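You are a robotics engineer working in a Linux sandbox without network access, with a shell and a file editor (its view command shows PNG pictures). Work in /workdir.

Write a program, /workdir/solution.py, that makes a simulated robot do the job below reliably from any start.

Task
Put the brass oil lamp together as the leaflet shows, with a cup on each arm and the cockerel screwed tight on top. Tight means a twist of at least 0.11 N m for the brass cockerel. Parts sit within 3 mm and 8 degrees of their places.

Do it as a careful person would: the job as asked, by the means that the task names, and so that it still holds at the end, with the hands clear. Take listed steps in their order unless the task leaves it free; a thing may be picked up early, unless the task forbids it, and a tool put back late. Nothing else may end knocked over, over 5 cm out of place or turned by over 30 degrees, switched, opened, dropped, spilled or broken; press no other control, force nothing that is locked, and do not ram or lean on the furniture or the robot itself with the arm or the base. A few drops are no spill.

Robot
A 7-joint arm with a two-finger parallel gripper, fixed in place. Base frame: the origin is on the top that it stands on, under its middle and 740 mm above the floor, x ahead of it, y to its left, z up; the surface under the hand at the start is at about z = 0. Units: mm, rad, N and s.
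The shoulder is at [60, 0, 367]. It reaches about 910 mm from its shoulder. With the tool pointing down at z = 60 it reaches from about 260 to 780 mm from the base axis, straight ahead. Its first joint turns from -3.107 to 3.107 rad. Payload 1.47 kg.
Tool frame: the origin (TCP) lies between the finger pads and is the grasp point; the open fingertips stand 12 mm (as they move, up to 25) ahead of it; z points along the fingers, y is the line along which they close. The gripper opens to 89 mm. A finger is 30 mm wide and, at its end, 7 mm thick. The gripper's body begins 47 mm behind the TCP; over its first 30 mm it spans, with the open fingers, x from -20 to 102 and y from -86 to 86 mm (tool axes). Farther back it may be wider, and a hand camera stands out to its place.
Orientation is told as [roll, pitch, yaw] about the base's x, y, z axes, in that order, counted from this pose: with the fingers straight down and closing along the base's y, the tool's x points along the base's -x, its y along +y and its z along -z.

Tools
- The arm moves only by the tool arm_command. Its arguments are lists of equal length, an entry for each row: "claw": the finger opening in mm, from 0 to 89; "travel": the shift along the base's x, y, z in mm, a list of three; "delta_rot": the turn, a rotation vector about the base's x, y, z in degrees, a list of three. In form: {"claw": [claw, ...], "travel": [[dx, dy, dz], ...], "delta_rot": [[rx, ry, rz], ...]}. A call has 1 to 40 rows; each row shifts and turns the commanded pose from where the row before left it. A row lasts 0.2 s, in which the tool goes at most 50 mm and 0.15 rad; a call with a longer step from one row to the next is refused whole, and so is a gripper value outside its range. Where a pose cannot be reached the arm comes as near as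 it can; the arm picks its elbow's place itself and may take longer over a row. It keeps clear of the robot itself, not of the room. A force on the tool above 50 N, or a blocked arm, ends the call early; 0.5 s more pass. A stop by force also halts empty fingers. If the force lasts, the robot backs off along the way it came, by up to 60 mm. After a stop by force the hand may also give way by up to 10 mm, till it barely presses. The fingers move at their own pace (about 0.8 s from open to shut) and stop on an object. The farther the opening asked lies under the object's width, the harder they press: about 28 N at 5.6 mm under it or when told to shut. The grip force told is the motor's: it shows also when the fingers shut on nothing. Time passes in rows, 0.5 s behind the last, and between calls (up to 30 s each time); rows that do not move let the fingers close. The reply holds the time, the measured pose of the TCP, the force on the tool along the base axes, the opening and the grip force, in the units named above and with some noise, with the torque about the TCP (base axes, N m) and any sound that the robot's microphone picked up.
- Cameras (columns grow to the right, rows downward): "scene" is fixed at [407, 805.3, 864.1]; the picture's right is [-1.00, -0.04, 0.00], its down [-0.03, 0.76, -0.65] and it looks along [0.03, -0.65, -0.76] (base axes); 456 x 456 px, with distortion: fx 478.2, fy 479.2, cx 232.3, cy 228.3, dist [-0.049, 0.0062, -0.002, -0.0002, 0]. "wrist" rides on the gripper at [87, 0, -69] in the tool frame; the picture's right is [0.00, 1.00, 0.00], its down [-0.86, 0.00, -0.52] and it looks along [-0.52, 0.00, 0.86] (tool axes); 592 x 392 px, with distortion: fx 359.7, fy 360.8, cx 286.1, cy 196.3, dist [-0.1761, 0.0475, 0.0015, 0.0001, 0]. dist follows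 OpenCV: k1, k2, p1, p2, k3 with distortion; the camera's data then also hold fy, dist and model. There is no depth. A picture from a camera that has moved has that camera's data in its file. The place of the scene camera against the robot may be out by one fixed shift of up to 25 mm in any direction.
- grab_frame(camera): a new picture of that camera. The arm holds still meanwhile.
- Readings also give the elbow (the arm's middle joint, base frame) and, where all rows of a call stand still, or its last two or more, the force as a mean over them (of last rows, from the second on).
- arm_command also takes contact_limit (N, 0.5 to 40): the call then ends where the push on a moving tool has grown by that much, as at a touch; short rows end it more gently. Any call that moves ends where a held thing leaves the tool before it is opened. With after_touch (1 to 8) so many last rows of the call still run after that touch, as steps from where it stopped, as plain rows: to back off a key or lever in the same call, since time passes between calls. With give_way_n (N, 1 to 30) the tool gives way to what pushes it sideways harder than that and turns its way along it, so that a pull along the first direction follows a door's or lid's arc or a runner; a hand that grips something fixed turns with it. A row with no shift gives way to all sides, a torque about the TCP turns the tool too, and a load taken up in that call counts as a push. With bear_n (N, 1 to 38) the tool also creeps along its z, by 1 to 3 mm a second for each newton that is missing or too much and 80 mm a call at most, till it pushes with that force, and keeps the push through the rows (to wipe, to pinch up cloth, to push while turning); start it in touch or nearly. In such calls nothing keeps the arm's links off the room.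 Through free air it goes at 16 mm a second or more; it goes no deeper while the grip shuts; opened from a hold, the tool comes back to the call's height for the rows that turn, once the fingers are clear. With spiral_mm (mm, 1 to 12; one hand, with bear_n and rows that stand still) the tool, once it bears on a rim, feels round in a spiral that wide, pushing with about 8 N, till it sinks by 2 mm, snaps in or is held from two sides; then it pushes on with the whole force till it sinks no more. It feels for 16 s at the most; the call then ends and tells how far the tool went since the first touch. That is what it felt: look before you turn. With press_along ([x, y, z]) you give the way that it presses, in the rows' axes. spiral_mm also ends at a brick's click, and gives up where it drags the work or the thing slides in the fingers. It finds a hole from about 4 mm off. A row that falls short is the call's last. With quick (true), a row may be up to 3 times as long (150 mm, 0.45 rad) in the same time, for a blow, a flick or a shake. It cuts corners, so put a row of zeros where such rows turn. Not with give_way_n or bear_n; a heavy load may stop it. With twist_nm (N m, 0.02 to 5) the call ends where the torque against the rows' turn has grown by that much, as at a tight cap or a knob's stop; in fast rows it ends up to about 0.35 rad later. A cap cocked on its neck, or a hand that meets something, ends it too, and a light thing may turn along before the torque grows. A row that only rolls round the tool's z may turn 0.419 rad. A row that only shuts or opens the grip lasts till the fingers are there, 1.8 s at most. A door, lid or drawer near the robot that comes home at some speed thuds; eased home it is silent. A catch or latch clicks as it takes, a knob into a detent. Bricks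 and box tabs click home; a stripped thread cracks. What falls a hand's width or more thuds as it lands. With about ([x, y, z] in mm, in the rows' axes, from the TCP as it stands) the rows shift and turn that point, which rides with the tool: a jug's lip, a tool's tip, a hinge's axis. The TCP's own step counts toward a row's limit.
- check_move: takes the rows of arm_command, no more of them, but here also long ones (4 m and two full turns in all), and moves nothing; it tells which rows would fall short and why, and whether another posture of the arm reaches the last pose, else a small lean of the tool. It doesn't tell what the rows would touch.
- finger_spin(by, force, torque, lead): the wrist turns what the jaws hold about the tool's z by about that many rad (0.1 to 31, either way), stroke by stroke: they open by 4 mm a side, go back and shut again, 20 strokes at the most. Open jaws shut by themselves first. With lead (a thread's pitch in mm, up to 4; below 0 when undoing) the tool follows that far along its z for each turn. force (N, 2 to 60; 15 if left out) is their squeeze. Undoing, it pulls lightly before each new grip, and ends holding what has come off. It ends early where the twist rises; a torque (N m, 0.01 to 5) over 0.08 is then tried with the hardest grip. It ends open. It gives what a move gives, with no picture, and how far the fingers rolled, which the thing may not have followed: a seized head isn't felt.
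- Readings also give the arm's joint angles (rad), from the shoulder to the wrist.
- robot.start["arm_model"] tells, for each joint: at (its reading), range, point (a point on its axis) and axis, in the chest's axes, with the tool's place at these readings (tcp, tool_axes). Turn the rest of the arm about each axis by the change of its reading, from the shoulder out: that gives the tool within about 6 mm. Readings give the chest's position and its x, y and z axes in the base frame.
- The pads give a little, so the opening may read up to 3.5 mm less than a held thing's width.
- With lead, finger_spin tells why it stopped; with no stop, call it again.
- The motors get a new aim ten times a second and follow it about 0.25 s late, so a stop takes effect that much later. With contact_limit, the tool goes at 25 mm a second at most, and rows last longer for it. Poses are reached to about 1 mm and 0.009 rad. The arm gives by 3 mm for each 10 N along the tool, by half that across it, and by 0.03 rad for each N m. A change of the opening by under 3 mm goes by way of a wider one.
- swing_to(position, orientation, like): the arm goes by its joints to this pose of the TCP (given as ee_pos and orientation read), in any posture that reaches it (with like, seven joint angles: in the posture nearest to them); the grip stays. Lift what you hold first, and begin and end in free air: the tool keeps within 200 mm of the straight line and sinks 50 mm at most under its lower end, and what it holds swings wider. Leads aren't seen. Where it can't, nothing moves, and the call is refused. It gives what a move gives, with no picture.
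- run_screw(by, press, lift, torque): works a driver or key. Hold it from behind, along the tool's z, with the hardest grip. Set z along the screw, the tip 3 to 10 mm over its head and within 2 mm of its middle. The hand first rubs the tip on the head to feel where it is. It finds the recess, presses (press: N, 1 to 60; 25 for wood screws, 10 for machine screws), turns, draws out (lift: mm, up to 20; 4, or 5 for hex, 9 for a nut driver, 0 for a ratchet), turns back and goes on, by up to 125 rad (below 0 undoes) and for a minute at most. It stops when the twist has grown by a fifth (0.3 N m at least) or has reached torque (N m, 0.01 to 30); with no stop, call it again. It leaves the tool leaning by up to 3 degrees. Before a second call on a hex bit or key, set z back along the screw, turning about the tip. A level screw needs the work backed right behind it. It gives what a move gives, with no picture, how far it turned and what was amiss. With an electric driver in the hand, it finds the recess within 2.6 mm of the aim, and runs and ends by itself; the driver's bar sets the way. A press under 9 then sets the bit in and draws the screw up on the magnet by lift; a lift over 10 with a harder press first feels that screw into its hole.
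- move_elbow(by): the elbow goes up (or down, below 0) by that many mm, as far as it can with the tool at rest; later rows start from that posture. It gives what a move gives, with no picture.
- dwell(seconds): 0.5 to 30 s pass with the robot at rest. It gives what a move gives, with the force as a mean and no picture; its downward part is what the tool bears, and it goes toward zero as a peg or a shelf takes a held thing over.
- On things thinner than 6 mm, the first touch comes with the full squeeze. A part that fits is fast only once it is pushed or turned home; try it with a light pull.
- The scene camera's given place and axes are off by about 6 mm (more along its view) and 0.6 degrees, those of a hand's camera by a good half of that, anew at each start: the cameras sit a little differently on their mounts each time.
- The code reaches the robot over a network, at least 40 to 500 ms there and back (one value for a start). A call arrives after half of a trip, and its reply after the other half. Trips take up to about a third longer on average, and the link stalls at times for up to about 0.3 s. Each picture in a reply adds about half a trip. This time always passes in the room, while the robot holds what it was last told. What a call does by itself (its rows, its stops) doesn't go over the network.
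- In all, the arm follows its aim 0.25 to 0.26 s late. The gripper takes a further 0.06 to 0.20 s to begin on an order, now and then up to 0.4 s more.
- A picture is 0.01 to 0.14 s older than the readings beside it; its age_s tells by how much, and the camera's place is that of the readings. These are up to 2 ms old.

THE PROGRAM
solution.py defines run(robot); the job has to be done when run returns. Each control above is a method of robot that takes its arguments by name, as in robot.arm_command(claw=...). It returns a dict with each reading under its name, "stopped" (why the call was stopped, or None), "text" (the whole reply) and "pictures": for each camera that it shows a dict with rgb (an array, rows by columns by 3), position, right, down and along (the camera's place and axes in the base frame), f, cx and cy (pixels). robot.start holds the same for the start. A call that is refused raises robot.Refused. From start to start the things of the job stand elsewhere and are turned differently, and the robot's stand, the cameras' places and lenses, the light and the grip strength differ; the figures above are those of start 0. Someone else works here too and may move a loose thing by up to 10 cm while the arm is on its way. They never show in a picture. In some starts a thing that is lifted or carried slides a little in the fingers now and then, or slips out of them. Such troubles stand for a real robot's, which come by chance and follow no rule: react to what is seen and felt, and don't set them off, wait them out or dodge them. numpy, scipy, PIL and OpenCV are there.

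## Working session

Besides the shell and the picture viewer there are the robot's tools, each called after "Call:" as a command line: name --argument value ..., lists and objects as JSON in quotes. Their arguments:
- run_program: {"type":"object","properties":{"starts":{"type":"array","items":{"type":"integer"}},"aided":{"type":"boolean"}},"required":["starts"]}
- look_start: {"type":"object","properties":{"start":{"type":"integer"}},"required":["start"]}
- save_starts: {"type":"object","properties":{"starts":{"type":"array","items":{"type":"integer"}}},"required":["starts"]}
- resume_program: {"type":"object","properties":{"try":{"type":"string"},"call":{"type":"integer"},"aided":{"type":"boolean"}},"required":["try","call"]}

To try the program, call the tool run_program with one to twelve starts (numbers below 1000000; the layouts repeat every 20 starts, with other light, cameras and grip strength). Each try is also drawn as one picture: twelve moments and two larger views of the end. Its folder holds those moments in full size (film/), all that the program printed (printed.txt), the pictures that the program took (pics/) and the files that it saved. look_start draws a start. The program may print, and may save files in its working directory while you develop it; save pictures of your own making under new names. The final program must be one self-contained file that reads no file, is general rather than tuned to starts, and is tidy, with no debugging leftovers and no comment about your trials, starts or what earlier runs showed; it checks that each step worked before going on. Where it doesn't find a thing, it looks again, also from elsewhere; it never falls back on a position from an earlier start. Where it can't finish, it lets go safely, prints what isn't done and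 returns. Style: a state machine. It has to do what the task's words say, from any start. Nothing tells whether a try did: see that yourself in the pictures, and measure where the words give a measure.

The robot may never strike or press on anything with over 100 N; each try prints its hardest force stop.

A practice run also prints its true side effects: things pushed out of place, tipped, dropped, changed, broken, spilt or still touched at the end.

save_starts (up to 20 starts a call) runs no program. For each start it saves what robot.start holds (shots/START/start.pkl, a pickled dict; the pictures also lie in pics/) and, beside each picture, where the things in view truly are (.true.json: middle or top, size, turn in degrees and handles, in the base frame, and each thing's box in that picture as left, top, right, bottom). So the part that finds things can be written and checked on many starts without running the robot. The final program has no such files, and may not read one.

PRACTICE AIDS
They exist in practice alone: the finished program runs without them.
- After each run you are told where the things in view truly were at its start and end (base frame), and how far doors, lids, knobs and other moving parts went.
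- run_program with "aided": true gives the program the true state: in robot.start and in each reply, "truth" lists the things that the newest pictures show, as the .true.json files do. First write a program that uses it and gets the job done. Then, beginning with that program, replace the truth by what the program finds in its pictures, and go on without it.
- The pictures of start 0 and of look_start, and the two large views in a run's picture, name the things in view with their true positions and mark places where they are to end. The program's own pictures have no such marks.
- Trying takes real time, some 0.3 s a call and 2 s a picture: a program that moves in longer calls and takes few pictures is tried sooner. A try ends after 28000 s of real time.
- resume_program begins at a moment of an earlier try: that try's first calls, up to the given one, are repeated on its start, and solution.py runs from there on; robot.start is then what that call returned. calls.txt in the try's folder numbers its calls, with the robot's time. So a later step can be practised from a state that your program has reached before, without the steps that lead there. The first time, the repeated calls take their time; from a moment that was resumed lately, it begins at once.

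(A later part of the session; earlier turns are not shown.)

```bash
cd /workdir && ls -la . src dev runs && wc -l src/*.py && cat src/a_shapes.py
```

```text
.:
total 76
drwxr-xr-x  8 agent agent  4096 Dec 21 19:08 .
drwxr-xr-x 22 root  root   4096 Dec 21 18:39 ..
drwxr-xr-x  2 agent agent  4096 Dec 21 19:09 dev
drwxr-xr-x  2 agent agent  4096 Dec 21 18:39 pics
drwxr-xr-x  8 agent agent  4096 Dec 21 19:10 runs
drwxr-xr-x 22 agent agent  4096 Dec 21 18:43 shots
-rw-r--r--  1 agent agent 44542 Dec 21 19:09 solution.py
drwxr-xr-x  2 agent agent  4096 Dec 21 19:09 src
drwxr-xr-x  3 agent agent  4096 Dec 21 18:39 start0

dev:
total 11852
drwxr-xr-x 2 agent agent    4096 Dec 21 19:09 .
drwxr-xr-x 8 agent agent    4096 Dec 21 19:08 ..
-rw-r--r-- 1 agent agent    2157 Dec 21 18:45 base.py
-rwxr-xr-x 1 agent agent     308 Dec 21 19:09 build.sh
-rw-r--r-- 1 agent agent     602 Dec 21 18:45 e1.py
-rw-r--r-- 1 agent agent    1419 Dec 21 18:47 e2.py
-rw-r--r-- 1 agent agent    2455 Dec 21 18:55 e3.py
-rw-r--r-- 1 agent agent    1221 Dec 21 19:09 fake.py
-rw-r--r-- 1 agent agent     641 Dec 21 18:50 geo.py
-rw-r--r-- 1 agent agent    1402 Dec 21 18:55 kin.py
-rw-r--r-- 1 agent agent 3282184 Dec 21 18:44 m_scene_0.png
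-rw-r--r-- 1 agent agent 2155245 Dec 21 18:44 m_scene_12.png
-rw-r--r-- 1 agent agent 2478227 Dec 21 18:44 m_wrist_0.png
-rw-r--r-- 1 agent agent  594656 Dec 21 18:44 m_wrist_18.png
-rw-r--r-- 1 agent agent 2596256 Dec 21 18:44 m_wrist_9.png
-rw-r--r-- 1 agent agent     984 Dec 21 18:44 mont.py
-rw-r--r-- 1 agent agent     692 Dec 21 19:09 recorder.py
-rw-r--r-- 1 agent agent    1404 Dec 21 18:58 rect.py
-rw-r--r-- 1 agent agent     634 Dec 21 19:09 replay.py
-rw-r--r-- 1 agent agent    2622 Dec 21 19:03 shape.pkl
-rw-r--r-- 1 agent agent    5347 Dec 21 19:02 shapefit.py
-rw-r--r-- 1 agent agent     940 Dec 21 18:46 show.py
-rw-r--r-- 1 agent agent   43850 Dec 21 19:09 sol.py
-rw-r--r-- 1 agent agent  890821 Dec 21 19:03 v.png
-rw-r--r-- 1 agent agent    4038 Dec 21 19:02 vis.py

runs:
total 32
drwxr-xr-x 8 agent agent 4096 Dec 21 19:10 .
drwxr-xr-x 8 agent agent 4096 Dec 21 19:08 ..
drwxr-xr-x 4 agent agent 4096 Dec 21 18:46 002_start0
drwxr-xr-x 4 agent agent 4096 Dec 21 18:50 003_start0
drwxr-xr-x 4 agent agent 4096 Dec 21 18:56 004_start3
drwxr-xr-x 4 agent agent 4096 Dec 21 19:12 005_start0
drwxr-xr-x 4 agent agent 4096 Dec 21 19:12 005_start18
drwxr-xr-x 4 agent agent 4096 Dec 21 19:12 005_start3

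src:
total 56
drwxr-xr-x 2 agent agent  4096 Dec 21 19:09 .
drwxr-xr-x 8 agent agent  4096 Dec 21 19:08 ..
-rw-r--r-- 1 agent agent  6995 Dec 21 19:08 a_shapes.py
-rw-r--r-- 1 agent agent 17941 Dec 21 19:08 b_vision.py
-rw-r--r-- 1 agent agent 15686 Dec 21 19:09 c_arm.py
-rw-r--r-- 1 agent agent  3228 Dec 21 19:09 d_job.py
  193 src/a_shapes.py
  344 src/b_vision.py
  307 src/c_arm.py
   75 src/d_job.py
  919 total
"""Assembles the brass oil lamp: pan, column, branch and bead go down the rod of the foot,
the cockerel is screwed on top, and a cup goes on each arm.

Parts are found and measured by fitting their outlines in the hand camera's pictures.
Lengths are in mm, angles in rad; a pose is a 4 x 4 matrix in the base frame.
"""
import itertools

import cv2
import numpy as np
from scipy.spatial.transform import Rotation

UP = np.array([0.0, 0.0, 1.0])
FINGERS_DOWN = np.diag([-1.0, 1.0, -1.0])
deg = np.radians


class Trouble(Exception):
    """A step did not go as planned."""


# ---------------------------------------------------------------- geometry

def pose(position=(0, 0, 0), turn=(0, 0, 0)):
    T = np.eye(4)
    T[:3, :3] = Rotation.from_rotvec(turn).as_matrix()
    T[:3, 3] = position
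    return T


def spin(angle):
    return pose(turn=angle * UP)


def raised(T, height):
    return pose(height * UP) @ T


def apply(T, points):
    return np.asarray(points) @ T[:3, :3].T + T[:3, 3]


def inverse(T):
    return np.linalg.inv(T)


def turn_between(A, B):
    """The rotation vector, in base axes, that takes the axes of A to those of B."""
    return Rotation.from_matrix(B[..., :3, :3] @ np.swapaxes(A[..., :3, :3], -1, -2)).as_rotvec()


def norm(v):
    return np.linalg.norm(v, axis=-1)


def wrap(angle):
    return (angle + np.pi) % (2 * np.pi) - np.pi


def bearing(v):
    return np.arctan2(v[1], v[0])


def lean(T):
    """How far the z axis of T is from the vertical."""
    return np.arccos(np.clip(T[2, 2], -1, 1))


def tool_pose(position, heading, tilt):
    """Fingers down, then swung forward by tilt; a positive tilt brings the camera lower."""
    T = pose(position) @ spin(heading) @ pose(turn=(0, -tilt, 0))
    T[:3, :3] = T[:3, :3] @ FINGERS_DOWN
    return T


def heading_of(T):
    return bearing(T[:2, 1]) - np.pi / 2


def tilt_of(T):
    return np.arctan2(-T[2, 0], -T[2, 2])


def grid(*axes):
    return np.array(list(itertools.product(*axes)), float)


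# ---------------------------------------------------------------- shapes, as lists of convex pieces

def turned(profile, sides=32, x=0.0):
    a = np.arange(sides) * 2 * np.pi / sides
    rings = [np.c_[x + r * np.cos(a), r * np.sin(a), np.full(sides, z)] for r, z in profile]
    return [np.vstack(pair) for pair in zip(rings, rings[1:])]


def tube(path, radius):
    a = np.arange(10) * 2 * np.pi / 10
    along = np.gradient(np.array(path, float), axis=0)
    along /= norm(along)[:, None]
    rings = [np.c_[x - dz * radius * np.cos(a), radius * np.sin(a), z + dx * radius * np.cos(a)]
             for (x, z), (dx, dz) in zip(path, along)]
    return [np.vstack(pair) for pair in zip(rings, rings[1:])]


def plate(corners, half):
    return np.array([(x, y, z) for x, z in corners for y in (-half, half)], float)


ROD_TOP = 205.0
PEG_RADIUS, PEG_FOOT, PEG_TOP = 64.0, 10.0, 21.5
ARM_ANGLES = np.arange(3) * 2 * np.pi / 3
BRANCH_ARM = (tube([(13, 12), (22, 17.5), (30, 17.5), (45, 6), (60, 5)], 3.8)
              + turned([(8.5, 1.5), (12.2, 9), (12.2, PEG_FOOT), (3.7, PEG_FOOT), (3.7, PEG_TOP)],
                       20, PEG_RADIUS))
SHAPES = {
    "foot": turned([(62.2, 0), (62.2, 4), (56, 5), (55, 9), (50, 9.7), (42.4, 19), (30, 24), (16.5, 31.6),
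                    (14.4, 35), (18.3, 40), (3.8, 40), (3.8, ROD_TOP)], 48),
    "pan": turned([(45, 0), (66.5, 11.5), (67.6, 14.5)], 48) + turned([(13, 3), (13, 22)]),
    "column": turned([(16.2, 0), (16.2, 3.5), (10.5, 6.6), (17.1, 14.2), (19.2, 20.2), (14.6, 28.1),
                      (10.8, 35.4), (8.6, 51.6), (13.4, 55), (9.7, 58.1), (14, 62), (14, 66)]),
    "branch": turned([(13.7, 0), (13.7, 26)]) + [apply(spin(a), p) for a in ARM_ANGLES for p in BRANCH_ARM],
    "bead": turned([(14.1, 0), (14.1, 2.5), (8.8, 5.9), (15.2, 12.6), (16.9, 17), (14.6, 23.9), (8.4, 29.7),
                    (14, 33), (14, 36)]),
    "cockerel": turned([(14.8, 0), (14.8, 14.8), (12.5, 17.6), (3, 22)]) + [plate(p, 4.9) for p in (
        [(-3.8, 22), (4.1, 22), (4.3, 27.5), (-4.1, 27.5)],
        [(-4.1, 27.5), (4.3, 27.5), (11.9, 31.6), (16.2, 38.3), (-1, 42.5), (-14.3, 33)],
        [(16.2, 38.3), (16.3, 50.4), (5.5, 45.5), (-1, 42.5)],
        [(-1, 42.5), (-8.1, 46.5), (-20.5, 42), (-14.3, 33)],
        [(-8.1, 46.5), (-20.5, 42), (-26.7, 56.8), (-18.7, 64.7), (-12.9, 62.3)],
        [(16.3, 50.4), (23.8, 58.4), (18.9, 64.1), (11.9, 67.5), (9.8, 61.3), (5.5, 45.5)])],
    "cup": turned([(11.9, 0), (11.7, 13.6), (19.1, 18.1), (22.1, 24.1), (23, 34)]),
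}
PARTS = ["foot", "pan", "column", "branch", "bead", "cockerel", "cup", "cup", "cup"]
SEAT = {"pan": 40.0, "column": 62.0, "branch": 128.0, "bead": 154.0, "cockerel": 190.0}
SPINS = {"branch": deg(np.arange(0, 120, 12)), "cockerel": deg(np.arange(0, 360, 20))}
LEAFLET_WIDTH, LEAFLET_DEPTH, LEAFLET_HEIGHT = 424.0, 175.0, 265.0


def skin(pieces):
    """Points a few mm apart all over a shape."""
    points = np.vstack([p + f * (np.roll(p, len(p) // 2, 0) - p) for p in pieces
                        for f in np.linspace(0, 1, int(norm(p - np.roll(p, len(p) // 2, 0)).max() / 4) + 2)])
    return points[np.unique(np.round(points / 6), axis=0, return_index=True)[1]]


SKINS = {kind: skin(pieces) for kind, pieces in SHAPES.items()}


class Thing:
    """A part and where it is: on the "table", in the "hand" or on the "lamp"."""

    def __init__(self, kind, T):
        self.kind, self.T, self.where = kind, T, "table"
        points = np.vstack(SHAPES[kind])
        self.radius, self.height = norm(points[:, :2]).max(), points[:, 2].max()

    @property
    def position(self):
        return self.T[:3, 3]

    @property
    def middle(self):
        return apply(self.T, (0, 0, min(self.height / 2, 34)))


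def fingertip(opening):
    """How far the fingertips stand ahead of the TCP."""
    return np.sqrt(66.0 ** 2 - (opening / 2 - 5.5) ** 2) - 41.0


def finger_boxes(opening):
    """Pads, their backs and the knuckles, as (low corner, high corner) in the tool frame."""
    y, z = opening / 2, fingertip(opening)
    one = np.array([[(-15, y, z - 49), (15, y + 7, z)],
                    [(-9, y + 7, z - 49), (9, y + 14, z - 6)],
                    [(-14, y + 2, z - 62), (14, y + 24, z - 40)]])
    return np.vstack([one, np.sort(one * [1, -1, 1], axis=1)])


def body_boxes(opening):
    """Links, housing, counterweight, camera with its stalk, and wrist."""
    y, z = 50 + 0.42 * opening, fingertip(opening) - 64
    return np.array([[(-8, -y, -85), (8, -opening / 2, z)], [(-8, opening / 2, -85), (8, y, z)],
                     [(-25, -52, -90), (25, 52, -49)], [(-35, -50, -151), (35, 50, -90)],
                     [(-54, -18, -119), (-30, 18, -83)],
                     [(73, -14, -100), (101, 14, -65)], [(73, -14, -95), (110, 14, -78)],
                     [(30, -6, -130), (80, 6, -90)], [(-40, -45, -295), (40, 45, -151)]], float)


def box_corners(boxes):
    return boxes[:, grid((0, 1), (0, 1), (0, 1)).astype(int), np.arange(3)]
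```

```bash
cd /workdir && cat src/b_vision.py
```

```text
# ---------------------------------------------------------------- pictures

class View:
    """An undistorted picture with its camera's pose and maps of what looks like brass or paper."""

    def __init__(self, picture, tool=None, opening=0.0, offset=0.0):
        height, width = picture["rgb"].shape[:2]
        self.size = np.array([width * 1.2, height * 1.2]).astype(int)
        self.f, self.centre = picture["f"], self.size / 2
        lens = np.array([[self.f, 0, picture["cx"]], [0, picture.get("fy", self.f), picture["cy"]], [0, 0, 1]])
        ideal = np.array([[self.f, 0, self.centre[0]], [0, self.f, self.centre[1]], [0, 0, 1]])
        u, v = cv2.initUndistortRectifyMap(lens, np.array(picture.get("dist", np.zeros(5)), float), None, ideal,
                                           tuple(self.size.tolist()), cv2.CV_32FC1)
        rgb = cv2.remap(picture["rgb"].astype(np.float32), u, v, cv2.INTER_CUBIC,
                        borderMode=cv2.BORDER_REPLICATE).clip(0, 255)
        self.inside = (u > 1) & (v > 1) & (u < width - 2) & (v < height - 2)
        self.tone = np.sqrt(rgb)
        logs = np.log(cv2.GaussianBlur(rgb, (0, 0), 0.7) + 6)
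        self.red, self.yellow = logs[..., 0] - logs[..., 1], logs[..., 1] - logs[..., 2]
        around = cv2.medianBlur((self.yellow.clip(0, 0.38) * 600).astype(np.uint8), 61) / 600
        glint = ((rgb[..., 0] - 215) / 25).clip(0, 1) * ((rgb[..., 0] - rgb[..., 2]) / 40 + 0.4).clip(0, 1)
        self.brass = np.maximum(((self.yellow - 0.36 - 0.42 * around) / 0.16 + 0.5).clip(0, 1),
                                glint).astype(np.float32)
        axes = Rotation.from_matrix(np.c_[picture["right"], picture["down"], picture["along"]])
        self.stated = self.T = pose(np.array(picture["position"]) - offset, axes.as_rotvec())
        self.tool, self.opening = tool, opening

    def project(self, points):
        local = (points - self.T[:3, 3]) @ self.T[:3, :3]
        return local[..., :2] / np.maximum(local[..., 2:], 5.0) * self.f + self.centre

    def on_level(self, pixels, z):
        """Where the rays through these pixels meet the height z; far away if they do not."""
        pixels = np.reshape(pixels, (-1, 2))
        rays = np.c_[(pixels - self.centre) / self.f, np.ones(len(pixels))] @ self.T[:3, :3].T
        return self.T[:3, 3] + rays * ((z - self.T[2, 3]) / np.minimum(rays[:, 2:], -1e-3))

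    def scale(self, point):
        """Pixels to the mm at a point."""
        return self.f / max((point - self.T[:3, 3]) @ self.T[:3, 2], 5.0)

    def shows(self, point):
        return bool(sample(self.inside, self.project(point)[None])[0] > 0.5) and self.scale(point) < 8

    def mask(self, shapes, grow=0):
        """The pixels covered by (pieces, pose) pairs."""
        covered = np.zeros(self.size[::-1], np.uint8)
        for pieces, T in shapes:
            for piece in pieces:
                points = apply(T, piece)
                if ((points - self.T[:3, 3]) @ self.T[:3, 2]).min() > 10:
                    fill(covered, self.project(points))
        return cv2.dilate(covered, disc(grow)) > 0

    def fingers(self, grow):
        shapes = [] if self.tool is None else [(box_corners(finger_boxes(self.opening)), self.tool)]
        return self.mask(shapes, grow)


def disc(radius):
    return cv2.getStructuringElement(cv2.MORPH_ELLIPSE, (2 * int(radius) + 1,) * 2)


def fill(canvas, pixels):
    cv2.fillConvexPoly(canvas, cv2.convexHull(np.round(pixels * 16).astype(np.int32)), 1, shift=4)


def sample(image, pixels):
    pixels = np.asarray(pixels, np.float32)
    lines = pixels if pixels.ndim == 3 else pixels[None]
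    values = cv2.remap(image.astype(np.float32, copy=False), lines[..., 0], lines[..., 1], cv2.INTER_LINEAR)
    return values if pixels.ndim == 3 else values[0]


def outline(view, kind, T):
    """Points of a part, in its own frame, that lie on its outline, and the outline's normals there."""
    fine = 3
    hulls = []
    for piece in SHAPES[kind]:
        pixels = view.project(apply(T, piece))
        order = cv2.convexHull(pixels.astype(np.float32), returnPoints=False)[:, 0]
        hulls.append((piece[order], pixels[order]))
    every = np.vstack([pixels for _, pixels in hulls])
    low, high = np.maximum(every.min(0), 0) - 4, np.minimum(every.max(0), view.size) + 4
    if (high - low).min() < 9 or np.abs(every).max() > 5000:
        return np.zeros((0, 3)), np.zeros((0, 2))
    covered = np.zeros(((high - low) * fine).astype(int)[::-1], np.uint8)
    for _, pixels in hulls:
        fill(covered, (pixels - low) * fine)
    points, normals = [], []
    for corners, pixels in hulls:
        sides = np.roll(pixels, -1, 0) - pixels
        lengths = norm(sides) + 1e-9
        ends = np.r_[0, np.cumsum(lengths)]
        steps = np.arange(1.0, ends[-1], 2.0)
        side = np.searchsorted(ends, steps) - 1
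        share = ((steps - ends[side]) / lengths[side])[:, None]
        normal = sides[side, ::-1] * [1, -1] / lengths[side, None]
        at = pixels[side] + sides[side] * share
        free = ((at > 0) & (at < view.size)).all(1)
        for out in (0.7, 2.5):
            u, v = np.round((at + out * normal - low) * fine).astype(int).clip(0, np.array(covered.shape[::-1]) - 1).T
            free &= covered[v, u] == 0
        points.append((corners[side] * (1 - share) + np.roll(corners, -1, 0)[side] * share)[free])
        normals.append(normal[free])
    return np.vstack(points), np.vstack(normals)


def find_edges(view, pixels, normals, reach):
    """Along each normal: how far off the step from brass to background is, and whether there is one."""
    steps = np.arange(-reach - 4, reach + 4.01, 0.5)
    lines = pixels[:, None] + steps[None, :, None] * normals[:, None]
    tone = sample(view.tone, lines)
    kernel = np.r_[np.ones(7) / 7, 0, 0, -np.ones(6) / 6].astype(np.float32)
    drop = cv2.filter2D(sample(view.brass, lines), -1, kernel[None], borderType=cv2.BORDER_REPLICATE)
    slope = np.zeros_like(drop)
    slope[:, 1:-1] = norm(tone[:, 2:] - tone[:, :-2])
    peak = (slope >= np.roll(slope, 1, 1)) & (slope > np.roll(slope, -1, 1)) & (np.abs(steps) <= reach)
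    merit = peak * drop.clip(0) * slope / (slope + 0.7) * (1 - 0.3 * (steps / reach) ** 2)
    rows, best = np.arange(len(pixels)), merit.argmax(1).clip(1, len(steps) - 2)
    left, top, right = (slope[rows, best + k] for k in (-1, 0, 1))
    between = 0.25 * (left - right) / np.minimum(left - 2 * top + right, -1e-3)
    return steps[best] + between.clip(-0.5, 0.5), merit[rows, best] > 0.1


def nudged(T, change, pivot):
    """T shifted and turned in its own axes about a point of its own."""
    return T @ pose(pivot + change[:3], change[3:]) @ pose(-pivot)


class Eye:
    """Measures parts in the hand camera's pictures, and that camera's error on its mount."""

    def __init__(self):
        self.error = np.zeros(6)
        self.calibrated = False

    def correct(self, view, error=None):
        error = self.error if error is None else error
        if view.tool is not None:
            view.T = view.stated @ pose(error[:3], error[3:])
        return view

    def blocked(self, view, others):
        """Pixels that tell nothing: outside the picture, or on other parts."""
        return (cv2.dilate((~view.inside).astype(np.uint8), disc(5)) > 0) | view.mask(
            [(SHAPES[t.kind], t.T) for t in others], 3 if self.calibrated else 6)

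    def fit(self, things, views, spread, others=(), reach=6.0, calibrate=False):
        """Moves things onto their outlines in the views. spread is how far each may be off, as shifts and
        turns in its own axes. Returns the share of each outline that met an edge, and its length."""
        count = len(things)
        sigma = np.r_[np.tile(spread, count), np.repeat((4.0, 0.006) if calibrate else (1e-6, 1e-9), 3)]
        starts, mount = [t.T.copy() for t in things], self.error.copy()
        pivots = [apply(inverse(t.T), t.middle) for t in things]
        x = np.zeros(len(sigma))
        pairs = []
        for view in views:
            self.correct(view)
            fingers = view.fingers(5 if self.calibrated else 14)
            for k, thing in enumerate(things):
                rest = [t for t in dict.fromkeys([*things, *others]) if t is not thing]
                pairs.append((k, view, self.blocked(view, rest), fingers))

        def misses(k, view, points, edges, normals, own, error):
            self.correct(view, mount + error)
            seen = view.project(apply(nudged(starts[k], own, pivots[k]), points))
            return ((seen - edges) * normals).sum(1)

        for wide in (1.0, 0.6, 0.3, 0.0, 0.0):
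            blocks, met, length = [], np.zeros(count), np.zeros(count)
            for k, view, blocked, fingers in pairs:
                self.correct(view)
                points, normals = outline(view, things[k].kind, things[k].T)
                if len(points) < 8:
                    continue
                world = apply(things[k].T, points)
                pixels = view.project(world)
                hidden = sample(fingers, pixels) > 0
                if things[k].where == "hand":
                    hidden &= np.abs(apply(inverse(view.tool), world)[:, 1]) > view.opening / 2 - 1.5
                usable = ~hidden & (sample(blocked, pixels) == 0)
                if usable.sum() < 8:
                    continue
                points, normals, pixels = points[usable], normals[usable], pixels[usable]
                scale = view.scale(things[k].middle)
                off, found = find_edges(view, pixels, normals, max(2.5, wide * reach * scale))
                met[k] += (found & (np.abs(off) < 0.9 + 0.3 * scale)).sum()
                length[k] += len(off)
                if found.sum() < 6:
                    continue
                data = (k, view, points[found], (pixels + off[:, None] * normals)[found], normals[found])
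                columns = np.r_[6 * k:6 * k + 6, len(x) - 6:len(x)]
                now = misses(*data, *np.split(x[columns], 2))
                slopes = np.zeros((len(now), 12))
                for j in range(12 if calibrate else 6):
                    slopes[:, j] = (misses(*data, *np.split(x[columns] + 1e-4 * np.eye(12)[j], 2)) - now) / 1e-4
                blocks.append((columns, slopes * sigma[columns], now, max(0.7, wide * reach * scale / 2)))
            step = np.zeros(len(x))
            for narrow in (1.0, 0.7, 0.5, 0.35):
                H, g = np.eye(len(x)), x / sigma
                for columns, J, now, soft in blocks:
                    left = now + J @ step[columns]
                    weight = min(4.0, 200 / len(now)) / (1 + (left / max(0.6, soft * narrow)) ** 2)
                    H[np.ix_(columns, columns)] += J.T @ (J * weight[:, None])
                    g[columns] += J.T @ (weight * now)
                step = -np.linalg.solve(H, g)
            x += step * sigma
            self.error = mount + x[-6:]
            for k, thing in enumerate(things):
                thing.T = nudged(starts[k], x[6 * k:6 * k + 6], pivots[k])
        for view in views:
            self.correct(view)
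        return met / np.maximum(length, 1), length


# ---------------------------------------------------------------- finding things

def brass_spots(view, ignore):
    """The middles of brass patches, as (place at half a cup's height, radius)."""
    brass = (view.brass > 0.5) & (view.red < 0.55) & (view.red > 0.0) & view.inside & ~ignore
    depth = cv2.distanceTransform(cv2.morphologyEx(brass.astype(np.uint8), cv2.MORPH_CLOSE, disc(2)), cv2.DIST_L2, 5)
    depth = cv2.GaussianBlur(depth, (0, 0), 1.0)
    pixels = np.argwhere((depth > 1.8) & (depth >= cv2.dilate(depth, disc(6))))[:, ::-1]
    spots = [(p, depth[v, u] / view.scale(p)) for (u, v), p in zip(pixels, view.on_level(pixels, 17.0))]
    return [(p, r) for p, r in spots if 4 < r < 85 and norm(p[:2]) < 1050]


def overlap(view, unknown, kind, T, slack):
    """How well a part's silhouette covers brass and is ringed by none, at its best shift within slack.
    Returns that match, the share of the silhouette in sight, and the shift on the table."""
    middle = apply(T, (0, 0, 17))
    scale = view.scale(middle)
    pieces = [view.project(apply(T, p)) for p in SHAPES[kind]]
    ring, slack = int(max(3, 6 * scale)), int(slack * scale) + 1
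    every = np.vstack(pieces)
    low = np.floor(np.maximum(every.min(0), -30)).astype(int) - ring - 1
    size = np.ceil(np.minimum(every.max(0), view.size + 30)).astype(int) + ring + 2 - low
    body = np.zeros(size[::-1], np.uint8)
    for pixels in pieces:
        fill(body, pixels - low)
    halo = (cv2.dilate(body, disc(ring)) - body).astype(np.float32)
    body = body.astype(np.float32)
    shift = np.float32([[1, 0, slack - low[0]], [0, 1, slack - low[1]]])
    known, brass = (cv2.warpAffine(image.astype(np.float32), shift, tuple((size + 2 * slack).tolist()))
                    for image in (~unknown, view.brass * ~unknown))
    seen, hit, spill = (cv2.matchTemplate(image, stencil, cv2.TM_CCORR)
                        for image, stencil in ((known, body), (brass, body), (brass, halo)))
    match = hit / (seen + 1.5 * spill + 0.05 * body.sum())
    v, u = np.unravel_index(match.argmax(), match.shape)
    moved = view.on_level(view.project(middle) + [u - slack, v - slack], middle[2])[0] - middle
    return match[v, u], seen[v, u] / body.sum(), moved


def best_pose(views, unknowns, kind, poses, slack):
    """Of some poses of a part, the one that the views bear out best, shifted into place, and its match."""
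    best = (0.0, poses[0])
    for T in poses:
        results = [(*overlap(view, unknown, kind, T, slack), view.scale(T[:3, 3]))
                   for view, unknown in zip(views, unknowns) if view.shows(apply(T, (0, 0, 17)))]
        results = [(match, moved, share ** 3 * scale ** 2) for match, share, moved, scale in results if share > 0.55]
        if results:
            match, moved, weight = (np.array(column) for column in zip(*results))
            score = match @ weight / weight.sum()
            if score > best[0]:
                best = (score, pose(np.average(moved, 0, weight * (match + 1e-6) ** 2)) @ T)
    return best


def find_parts(views, unknowns, kinds, slack=14.0):
    """The wanted kinds of parts, standing upright, as far as the views show them."""
    spots = sorted((s for view, unknown in zip(views, unknowns) for s in brass_spots(view, unknown)),
                   key=lambda s: -s[1])
    seeds = []
    for place, radius in spots:
        if all(norm(place - other) > max(16, size) for other, size in seeds):
            seeds.append((place, radius))
    guesses = []
    for (place, radius), kind in itertools.product(seeds[:40], dict.fromkeys(kinds)):
        if (radius > 30) == (kind in ("foot", "pan")):
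            poses = [pose(place * [1, 1, 0]) @ spin(a) for a in SPINS.get(kind, [0.0])]
            score, T = best_pose(views, unknowns, kind, poses, slack + radius / 4)
            if score > 0.35:
                guesses.append((*best_pose(views, unknowns, kind, [T], slack / 2), kind))
    found, wanted = [], list(kinds)
    for score, T, kind in sorted(guesses, key=lambda g: -g[0]):
        thing = Thing(kind, T)
        if kind in wanted and score > 0.5 and all(
                norm(thing.position - t.position) > 0.75 * (thing.radius + t.radius) for t in found):
            wanted.remove(kind)
            found.append(thing)
    return found


def woodiness(view):
    """Per pixel: 1 for the table's wood, -1 for paper, wall or floor, 0 for anything else."""
    hue = cv2.GaussianBlur(view.red - 0.5 * view.yellow, (0, 0), 1.5)
    plain = view.inside & (view.brass < 0.3) & ~view.fingers(14)
    return hue, plain


def find_leaflet(views, around):
    """The pose of the leaflet's lower edge (x along it, y towards its back), and how well it matched."""
    cell, cells = 10.0, 171
    ticks = (np.arange(cells) - cells // 2) * cell
    floor = np.stack(np.meshgrid(ticks, ticks), -1) + around[:2]
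    maps = [woodiness(view) for view in views]
    level = np.percentile(np.concatenate([hue[plain][::7] for hue, plain in maps]), 85) - 0.07

    def paper_at(z):
        total, count = np.zeros((cells, cells)), np.full((cells, cells), 0.3)
        for view, (hue, plain) in zip(views, maps):
            pixels = view.project(np.dstack([floor, np.full((cells, cells), z)]))
            seen = sample(plain, pixels)
            total += seen * ((level - sample(hue, pixels)) / 0.03).clip(-1, 1)
            count += seen
        return (total / count).astype(np.float32)

    half, slope = LEAFLET_WIDTH / 2, LEAFLET_DEPTH / LEAFLET_HEIGHT
    across = np.linspace(-half + 12, half - 12, 9)
    groups = [(1.0, [(x, z * slope + 10, z) for x in across for z in (0, 50, 130)]),
              (-0.6, [(x, y, 0) for x in across for y in (-10, -40)]),
              (-0.5, [(s * (half + x), y, 0) for s in (-1, 1) for x in (12, 35) for y in (5, 25)])]
    layers = {z: paper_at(z) for z in (0, 50, 130)}
    best = (-np.inf, None)
    for angle in deg(np.arange(0, 360, 2)):
        score = np.zeros((cells, cells), np.float32)
        for weight, points in groups:
            for x, y, z in apply(spin(angle), points):
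                shift = np.float32([[1, 0, -x / cell], [0, 1, -y / cell]])
                score += weight / len(points) * cv2.warpAffine(layers[round(z)], shift, (cells, cells))
        score[(floor - around[:2]) @ spin(angle)[:2, 1] < 0] = -np.inf
        v, u = np.unravel_index(score.argmax(), score.shape)
        if score[v, u] > best[0]:
            best = (score[v, u], pose((*floor[v, u], 0)) @ spin(angle))
    return best[1], best[0] / 2.1


def leaflet_sheet(leaflet, margin):
    x = LEAFLET_WIDTH / 2 + margin
    return [np.array([(s * x, y, z) for s in (-1, 1)
                      for y, z in ((0, 0), (LEAFLET_DEPTH, LEAFLET_HEIGHT), (LEAFLET_DEPTH, 0))])], leaflet
```

```bash
cd /workdir && cat src/c_arm.py src/d_job.py
```

```text
# ---------------------------------------------------------------- kinematics and room

class Chain:
    """The arm's kinematics, for many postures at once."""

    def __init__(self, start):
        model, chest = start["arm_model"], np.array(start["chest position"])
        self.zero, self.limits = np.array(model["at"]), np.array(model["range"])
        self.pivots, self.axes = np.array(model["point"]) + chest, np.array(model["axis"])
        self.axes /= norm(self.axes)[:, None]
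        self.cross = np.array([np.cross(np.eye(3), axis) for axis in self.axes])
        self.tool = pose(model["tcp"] + chest, Rotation.from_matrix(np.transpose(model["tool_axes"])).as_rotvec())
        self.shoulder = self.pivots[1]

    def forward(self, Q):
        """Tool poses, and a point and an axis of each joint."""
        turns = np.atleast_2d(Q) - self.zero
        R, t = np.tile(np.eye(3), (len(turns), 1, 1)), np.zeros((len(turns), 3))
        pivots, axes = [], []
        for angle, pivot, axis, K in zip(turns.T[:, :, None, None], self.pivots, self.axes, self.cross):
            pivots.append(R @ pivot + t)
            axes.append(R @ axis)
            R = R @ (np.eye(3) + np.sin(angle) * K + (1 - np.cos(angle)) * K @ K)
            t = pivots[-1] - R @ pivot
        T = np.tile(np.eye(4), (len(turns), 1, 1))
        T[:, :3, :3], T[:, :3, 3] = R, t
        return T @ self.tool, np.stack(pivots, 1), np.stack(axes, 1)

    @staticmethod
    def jacobian(T, pivots, axes):
        return np.concatenate([np.cross(axes, T[:, None, :3, 3] - pivots) / 300, axes], 2).transpose(0, 2, 1)

    def solve(self, goals, Q, ease=0):
        """Postures near Q for the tool poses, and which of them are good.
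        For ease steps they also drift away from joint limits and towards a raised elbow."""
        Q = np.array(Q, float)
        low, high = self.limits.T
        for step in range(ease + 10):
            T, pivots, axes = self.forward(Q)
            miss = np.c_[(goals[:, :3, 3] - T[:, :3, 3]) / 300, turn_between(T, goals)]
            J = self.jacobian(T, pivots, axes)
            solver = J.transpose(0, 2, 1) @ np.linalg.inv(J @ J.transpose(0, 2, 1) + 3e-4 * np.eye(6))
            wish = np.zeros_like(Q)
            if step < ease:
                wish += 1.5 * ((low + 0.55 - Q).clip(0) - (Q - high + 0.55).clip(0))
                wish[:, 2] -= 0.12 * Q[:, 2]
            change = wish + (solver @ (miss[..., None] - J @ wish[..., None]))[..., 0]
            Q = (Q + change / np.maximum(1, np.abs(change).max(1, keepdims=True) / 0.4)).clip(low + 0.06, high - 0.06)
        return Q, norm(miss) < 0.003

    def strain(self, Q):
        """How awkward postures are: near joint limits or a singularity, folded, or with the elbow aside."""
        T, pivots, axes = self.forward(Q)
        slack = np.minimum(Q - self.limits[:, 0], self.limits[:, 1] - Q)
        agility = np.linalg.svd(self.jacobian(T, pivots, axes), compute_uv=False)[:, -1]
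        reach, elbow = (pivots[:, k, :2] - self.shoulder[:2] for k in (4, 3))
        aside = np.abs(reach[:, 0] * elbow[:, 1] - reach[:, 1] * elbow[:, 0]) / np.maximum(norm(reach), 1)
        return (3 * ((1 - slack / 0.4).clip(0) ** 2).sum(1) + 5 * (1 - agility / 0.2).clip(0) ** 2
                + 4 * (Q[:, 5] - 2.0).clip(0) + aside / 300)


def robot_stand():
    """Points on the robot's own plate, base column and pole."""
    points = [grid(np.linspace(-130, 135, 14), np.linspace(-130, 205, 17), (70, 100))]
    for x, y, radius, top in ((60, 0, 72, 440), (-105, 175, 35, 900)):
        a, z = grid(np.arange(0, 6.2, 0.5), np.arange(100, top, 25)).T
        points.append(np.c_[x + radius * np.cos(a), y + radius * np.sin(a), z])
    return np.vstack(points)


class Room:
    """What the arm must keep clear of."""

    def __init__(self, chain):
        self.chain = chain
        self.things = []
        self.leaflet = None
        self.fixed = robot_stand()
        self.fence = None

    def furnish(self, leaflet, clutter):
        """Adds the leaflet and clutter, and fences off the wall behind the leaflet and both ends of the work."""
        self.leaflet = leaflet
        x, up = grid(np.linspace(-1, 1, 22) * (LEAFLET_WIDTH / 2 + 8), np.linspace(0, 1, 15)).T
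        sheet = np.c_[x, up * LEAFLET_DEPTH - 6, up * LEAFLET_HEIGHT + 4]
        self.fixed = np.vstack([robot_stand(), apply(leaflet, sheet), clutter])
        along = [apply(inverse(leaflet), t.position)[0] + side for t in self.things for side in (-140, 140)]
        along += [apply(inverse(leaflet), (0, 0, 0))[0] + side for side in (-200, 200)]
        along += [-LEAFLET_WIDTH / 2, LEAFLET_WIDTH / 2]
        self.fence = (min(along), max(along), LEAFLET_DEPTH + 45)

    def points(self, skip=()):
        return np.vstack([self.fixed] + [apply(t.T, SKINS[t.kind]) for t in self.things
                                         if t.where != "hand" and t not in skip])

    def gaps(self, Q, opening, points, load=None):
        """For each posture, the room to spare round the fingers, the hand, the arm and a load (thing, grip)."""
        fingers, body = finger_boxes(opening), body_boxes(opening)
        boxes = np.vstack([fingers, body])
        margins = np.r_[np.full(len(fingers), 2.0), np.full(len(body), 7.0)]
        centres, halves, corners = boxes.mean(1), np.ptp(boxes, axis=1) / 2, box_corners(boxes)
        radii = np.array([90.0, 65, 65, 65, 65, 65, 90])
        for T, pivots, axes in zip(*self.chain.forward(Q)):
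            local = (points - T[:3, 3]) @ T[:3, :3]
            near = local[(np.abs(local - (15, 0, -135)) < (150, 140, 215)).all(1)]
            hand = apply(T, corners)
            balls = np.vstack([pivots[3], pivots[4] - np.outer(np.arange(250, 0, -50), axes[4]), pivots[4]])
            gap = [45.0, (hand[..., 2].min(1) - margins).min(),
                   (norm(points[:, None] - balls[1:]) - radii[1:]).min(), (balls[:, 2] - radii).min()]
            if len(near):
                gap.append((norm((np.abs(near[:, None] - centres) - halves).clip(0)) - margins).min())
            if load:
                thing, grip = load
                own = apply(inverse(T @ grip), points)
                outside = np.c_[norm(own[:, :2]) - thing.radius, np.abs(own[:, 2] - thing.height / 2) - thing.height / 2]
                gap.append(norm(outside.clip(0)).min() - 2)
            if self.fence:
                x, y, _ = apply(inverse(self.leaflet), np.vstack([hand.reshape(-1, 3), balls])).T
                size = np.r_[np.zeros(len(x) - len(radii)), radii - 15]
                gap.append(np.min([x - self.fence[0], self.fence[1] - x, self.fence[2] - y] - size) + 10)
            yield min(gap)

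    def is_clear(self, Q, opening, points, spare, load=None):
        return all(gap >= spare for gap in self.gaps(Q, opening, points, load))


# ---------------------------------------------------------------- moving

class Arm:
    """Plans and makes moves, and keeps the newest readings."""

    CAMERA = np.array([86.7, 0.0, -69.3])
    SPARE = 14.0

    def __init__(self, robot):
        self.robot, self.reading = robot, robot.start
        self.chain = Chain(robot.start)
        self.room = Room(self.chain)
        self.claw = 89.0
        self.load = None
        picture = robot.start["pictures"]["wrist"]
        self.offset = picture["position"] - apply(self.T, self.CAMERA)
        self.mount = inverse(self.T) @ View(picture, offset=self.offset).stated

    @property
    def T(self):
        T = pose(self.reading["ee_pos"], Rotation.from_euler("xyz", self.reading["orientation"]).as_rotvec())
        T[:3, :3] = T[:3, :3] @ FINGERS_DOWN
        return T

    @property
    def q(self):
        return np.array(self.reading["joint angles"])

    @property
    def opening(self):
        return self.reading["width"]

    def call(self, name, **arguments):
        """Runs a control of the robot and returns why it stopped early, if it did."""
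        try:
            self.reading = getattr(self.robot, name)(**arguments)
        except self.robot.Refused as refusal:
            raise Trouble(f"{name} was refused: {refusal}") from None
        return self.reading["stopped"]

    def rows(self, shift=(0, 0, 0), turn=(0, 0, 0), count=1, rest=0):
        """The rows of an even move, followed by some that stand still."""
        still = [[0.0, 0.0, 0.0]] * rest
        return dict(claw=[float(self.claw)] * (count + rest),
                    travel=[(np.array(shift) / count).tolist()] * count + still,
                    delta_rot=[(np.degrees(turn) / count).tolist()] * count + still)

    def rows_to(self, T, pace, rest=0):
        shift, turn = T[:3, 3] - self.T[:3, 3], turn_between(self.T, T)
        count = int(max(min(norm(shift) / pace, 38), norm(turn) / 0.1)) + 1
        return self.rows(shift, turn, count, rest)

    def line(self, T, pace=25.0, rest=0, **options):
        """Moves straight to a pose, at pace mm a row."""
        return self.call("arm_command", **self.rows_to(T, pace, rest), **options)

    def can_follow(self, T):
        return "would fall short" not in self.robot.check_move(**self.rows_to(T, 25.0))

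    def grip(self, claw):
        self.claw = float(np.clip(claw, 0, 89))
        self.call("arm_command", **self.rows())

    def swing(self, T, like):
        angles = Rotation.from_matrix(T[:3, :3] @ FINGERS_DOWN).as_euler("xyz")
        stopped = self.call("swing_to", position=T[:3, 3].tolist(), orientation=angles.tolist(), like=like.tolist())
        if stopped:
            raise Trouble(f"a swing was stopped: {stopped}")

    def settle(self, T, within=0.25):
        """Brings the tool exactly to a pose close by."""
        aim = T.copy()
        for attempt in range(4):
            miss = T[:3, 3] - self.T[:3, 3]
            if norm(miss[:2]) < within and abs(miss[2]) < 1 and norm(turn_between(self.T, T)) < 0.004:
                return
            if attempt:
                aim[:3, 3] += 0.7 * miss
            self.swing(aim, self.q)

    def picture(self):
        view = View(self.robot.grab_frame(camera="wrist")["pictures"]["wrist"], self.T, self.opening, self.offset)
        view.tool = view.stated @ inverse(self.mount)
        return view

    def postures(self, paths, costs, opening, skip=(), load=None):
        """Yields (cost, number of the path, posture at its start), best first, for paths that can be followed.
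        A path is a pose in free air and the pose that is reached from it along a straight line."""
        starts, ends = (np.array(poses) for poses in zip(*paths))
        seeds = np.array([[-a, -0.1, a, 2.1, 0, 1.0, roll] for a in (0, 0.9, -0.9) for roll in (-2, 0, 2)])
        which = np.repeat(np.arange(len(paths)), len(seeds))
        Q = np.tile(seeds, (len(paths), 1))
        Q[:, 0] += bearing((ends[which, :3, 3] - 200 * ends[which, :3, 2] - self.chain.shoulder).T)
        Q, good = self.chain.solve(ends[which], Q, ease=30)
        good[np.setdiff1d(np.arange(len(Q)), np.unique(np.c_[which, np.round(Q / 0.3)], axis=0,
                                                       return_index=True)[1])] = False
        which, track = which[good], [Q[good]]
        if not len(which):
            return
        good = np.ones(len(which), bool)
        steps = int(norm(ends[:, :3, 3] - starts[:, :3, 3]).max() / 20) + 1
        for share in np.linspace(0, 1, steps + 1)[1:]:
            Q, reached = self.chain.solve(ends[which] + share * (starts[which] - ends[which]), track[-1])
            good &= reached & (np.abs(Q - track[-1]).max(1) < 0.3)
            track.append(Q)
        total = (np.array(costs)[which] + np.max([self.chain.strain(Q) for Q in track], 0)
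                 + 0.12 * norm((track[-1] - self.q) * [1, 1, 1, 1, 1, 1, 0.5]))
        track = np.stack(track, 1)
        near, everything = self.room.points(skip), self.room.points()
        for k in np.argsort(total):
            if good[k] and total[k] < 9 and self.room.is_clear(track[k], opening, near, 0) and self.room.is_clear(
                    track[k, -1], opening, everything, self.SPARE + 2, load):
                yield total[k], which[k], track[k, -1]

    def route(self, goal):
        """Postures that lead clear of everything to a goal, with a load kept about level."""
        ends = self.chain.forward([self.q, goal])[0]
        points = self.room.points()
        spare = min(self.SPARE, *(g - 1 for g in self.room.gaps([self.q], self.opening, points, self.load)))

        def direct(a, b):
            Q = np.linspace(a, b, int(np.abs(b - a).max() / 0.04) + 3)
            T = self.chain.forward(Q)[0]
            places, tips = T[:, :3, 3], T[:, 2, :3]
            return (norm(places - np.linspace(places[0], places[-1], len(Q))).max() < 110
                    and places[:, 2].min() > min(places[[0, -1], 2]) - 25
                    and (not self.load or norm(tips - np.linspace(tips[0], tips[-1], len(Q))).max() < 0.25)
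                    and self.room.is_clear(Q, self.opening, points, spare, self.load))

        if direct(self.q, goal):
            return [goal]
        count = int(np.abs(goal - self.q).max() / 0.25) + 3
        between = np.linspace(self.q, goal, count)
        headings = [heading_of(T) for T in self.chain.forward(between)[0]]
        polar = np.linspace(*[(norm(d[:2]), bearing(d), T[2, 3], tilt_of(T))
                              for T in ends for d in [T[:3, 3] - self.chain.shoulder]], count)
        bulge = np.sin(np.linspace(0, np.pi, count))
        for height, out in itertools.product((0, 170, 250, 320, 400), (0, 90, -90)):
            poses = [tool_pose((*(self.chain.shoulder[:2] + (r + out * b) * np.array([np.cos(a), np.sin(a)])),
                                max(z, height)), heading, tilt)
                     for (r, a, z, tilt), heading, b in zip(polar, headings, bulge)]
            Q, good = self.chain.solve(np.array(poses), between)
            stations = [self.q, *Q[good], goal]
            way, at = [], 0
            while at is not None and at < len(stations) - 1:
                ahead = sorted({min(at + k, len(stations) - 1) for k in (1, 2, 4, 8, 16)}, reverse=True)
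                at = next((k for k in ahead if direct(stations[at], stations[k])), None)
                way.append(at)
            if at is not None:
                return [stations[k] for k in way]
        return None

    def travel(self, options):
        """Goes to the first of some (tag, pose, posture) that there is a way to, and returns its tag."""
        for tag, T, goal in itertools.islice(options, 8):
            way = self.route(goal)
            if way is None:
                continue
            try:
                for q in way[:-1]:
                    self.swing(self.chain.forward(q)[0][0], q)
                self.swing(T, goal)
            except Trouble:
                if self.reading["stopped"]:
                    raise
                continue
            if norm(self.T[:3, 3] - T[:3, 3]) < 6:
                return tag
        raise Trouble("no clear way")

    def aim_at(self, target, distance, headings, tilts, wish=None):
        """Takes the camera to look at a point, from the handiest of the given sides."""
        poses, costs = [], []
        for (rank, tilt), heading in itertools.product(enumerate(tilts), headings):
            T = tool_pose((0, 0, 0), heading, tilt)
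            poses.append(pose(target - apply(T @ self.mount, (0, -0.1 * distance, distance))) @ T)
            costs.append(0.5 * rank + (wish(heading) if wish else 0))
        found = self.postures([(T, T) for T in poses], costs, self.opening, load=self.load)
        self.travel((None, poses[k], q) for _, k, q in found)


# ---------------------------------------------------------------- the job

ON_TABLE = np.array([10.0, 10.0, 0.2, 0.002, 0.002, 0.2])
ALL_ROUND = deg(np.arange(0, 360, 15))


class Job:
    def __init__(self, robot):
        self.robot = robot
        self.arm, self.eye = Arm(robot), Eye()
        self.room = self.arm.room
        self.things = self.room.things

    def look(self):
        return self.eye.correct(self.arm.picture())

    def unknown(self, view, known=()):
        hidden = self.eye.blocked(view, known) | view.fingers(14)
        if self.room.leaflet is not None:
            hidden |= view.mask([leaflet_sheet(self.room.leaflet, 5)])
        return hidden

    def work_centre(self):
        """The middle of the brass on the table, as the first pictures show it."""
        places = []
        for name, picture in self.robot.start["pictures"].items():
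            view = View(picture)
            plain = (view.brass < 0.2).astype(np.float32)
            wood = cv2.blur(view.red * plain, (31, 31)) > 0.15 * cv2.blur(plain, (31, 31))
            places += [p for p, _ in brass_spots(view, ~wood)]
        centre = np.median(places, 0) if len(places) > 2 else self.arm.T[:3, 3]
        return np.r_[centre[:2] * np.clip(norm(centre[:2]), 380, 520) / norm(centre[:2]), 0]

    def survey(self):
        arm = self.arm
        centre = self.work_centre()
        arm.line(raised(arm.T, 420 - arm.T[2, 3]), pace=40)
        views = []
        for turn in deg(np.arange(30, 360, 60)):
            T = tool_pose(centre + 430 * UP, bearing(centre - arm.chain.shoulder) + turn, deg(-5))
            arm.travel((None, T, q) for _, _, q in arm.postures([(T, T)], [0], arm.opening))
            views.append(self.look())
        leaflet, match = find_leaflet(views, centre)
        self.room.leaflet = leaflet
        self.things[:] = find_parts(views, [self.unknown(v) for v in views], PARTS)
        print("leaflet", leaflet[:2, 3], np.degrees(bearing(leaflet[:2, 0])), match, centre)
        self.show()
        print(self.eye.fit(self.things, views, ON_TABLE, calibrate=True), self.eye.error)
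        self.show()
        self.room.furnish(leaflet, np.zeros((0, 3)))
        self.views = views

    def show(self):
        print("; ".join(f"{t.kind} {np.round(t.position, 1)}" for t in self.things))

    def calibrate(self):
        foot = next(t for t in self.things if t.kind == "foot")
        used = []
        for height, distance, tilts in ((60, 290, (20, 10, 0)), (110, 270, (35, 25, 10)), (50, 270, (-5, 5, 15)),
                                        (120, 260, (30, 20, 10))):
            self.arm.aim_at(foot.position + height * UP, distance, ALL_ROUND, deg(tilts),
                            lambda h: sum(2.5 * max(0, 1 - abs(wrap(h - u)) / 1.7) for u in used))
            used.append(heading_of(self.arm.T))
            self.views.append(self.look())
        for reach in (5, 2):
            print(self.eye.fit(self.things, self.views, ON_TABLE, reach=reach, calibrate=True), self.eye.error)
            self.eye.calibrated = True
        self.show()


def run(robot):
    np.set_printoptions(precision=3, suppress=True, linewidth=200)
    job = Job(robot)
    job.survey()
    job.calibrate()
```

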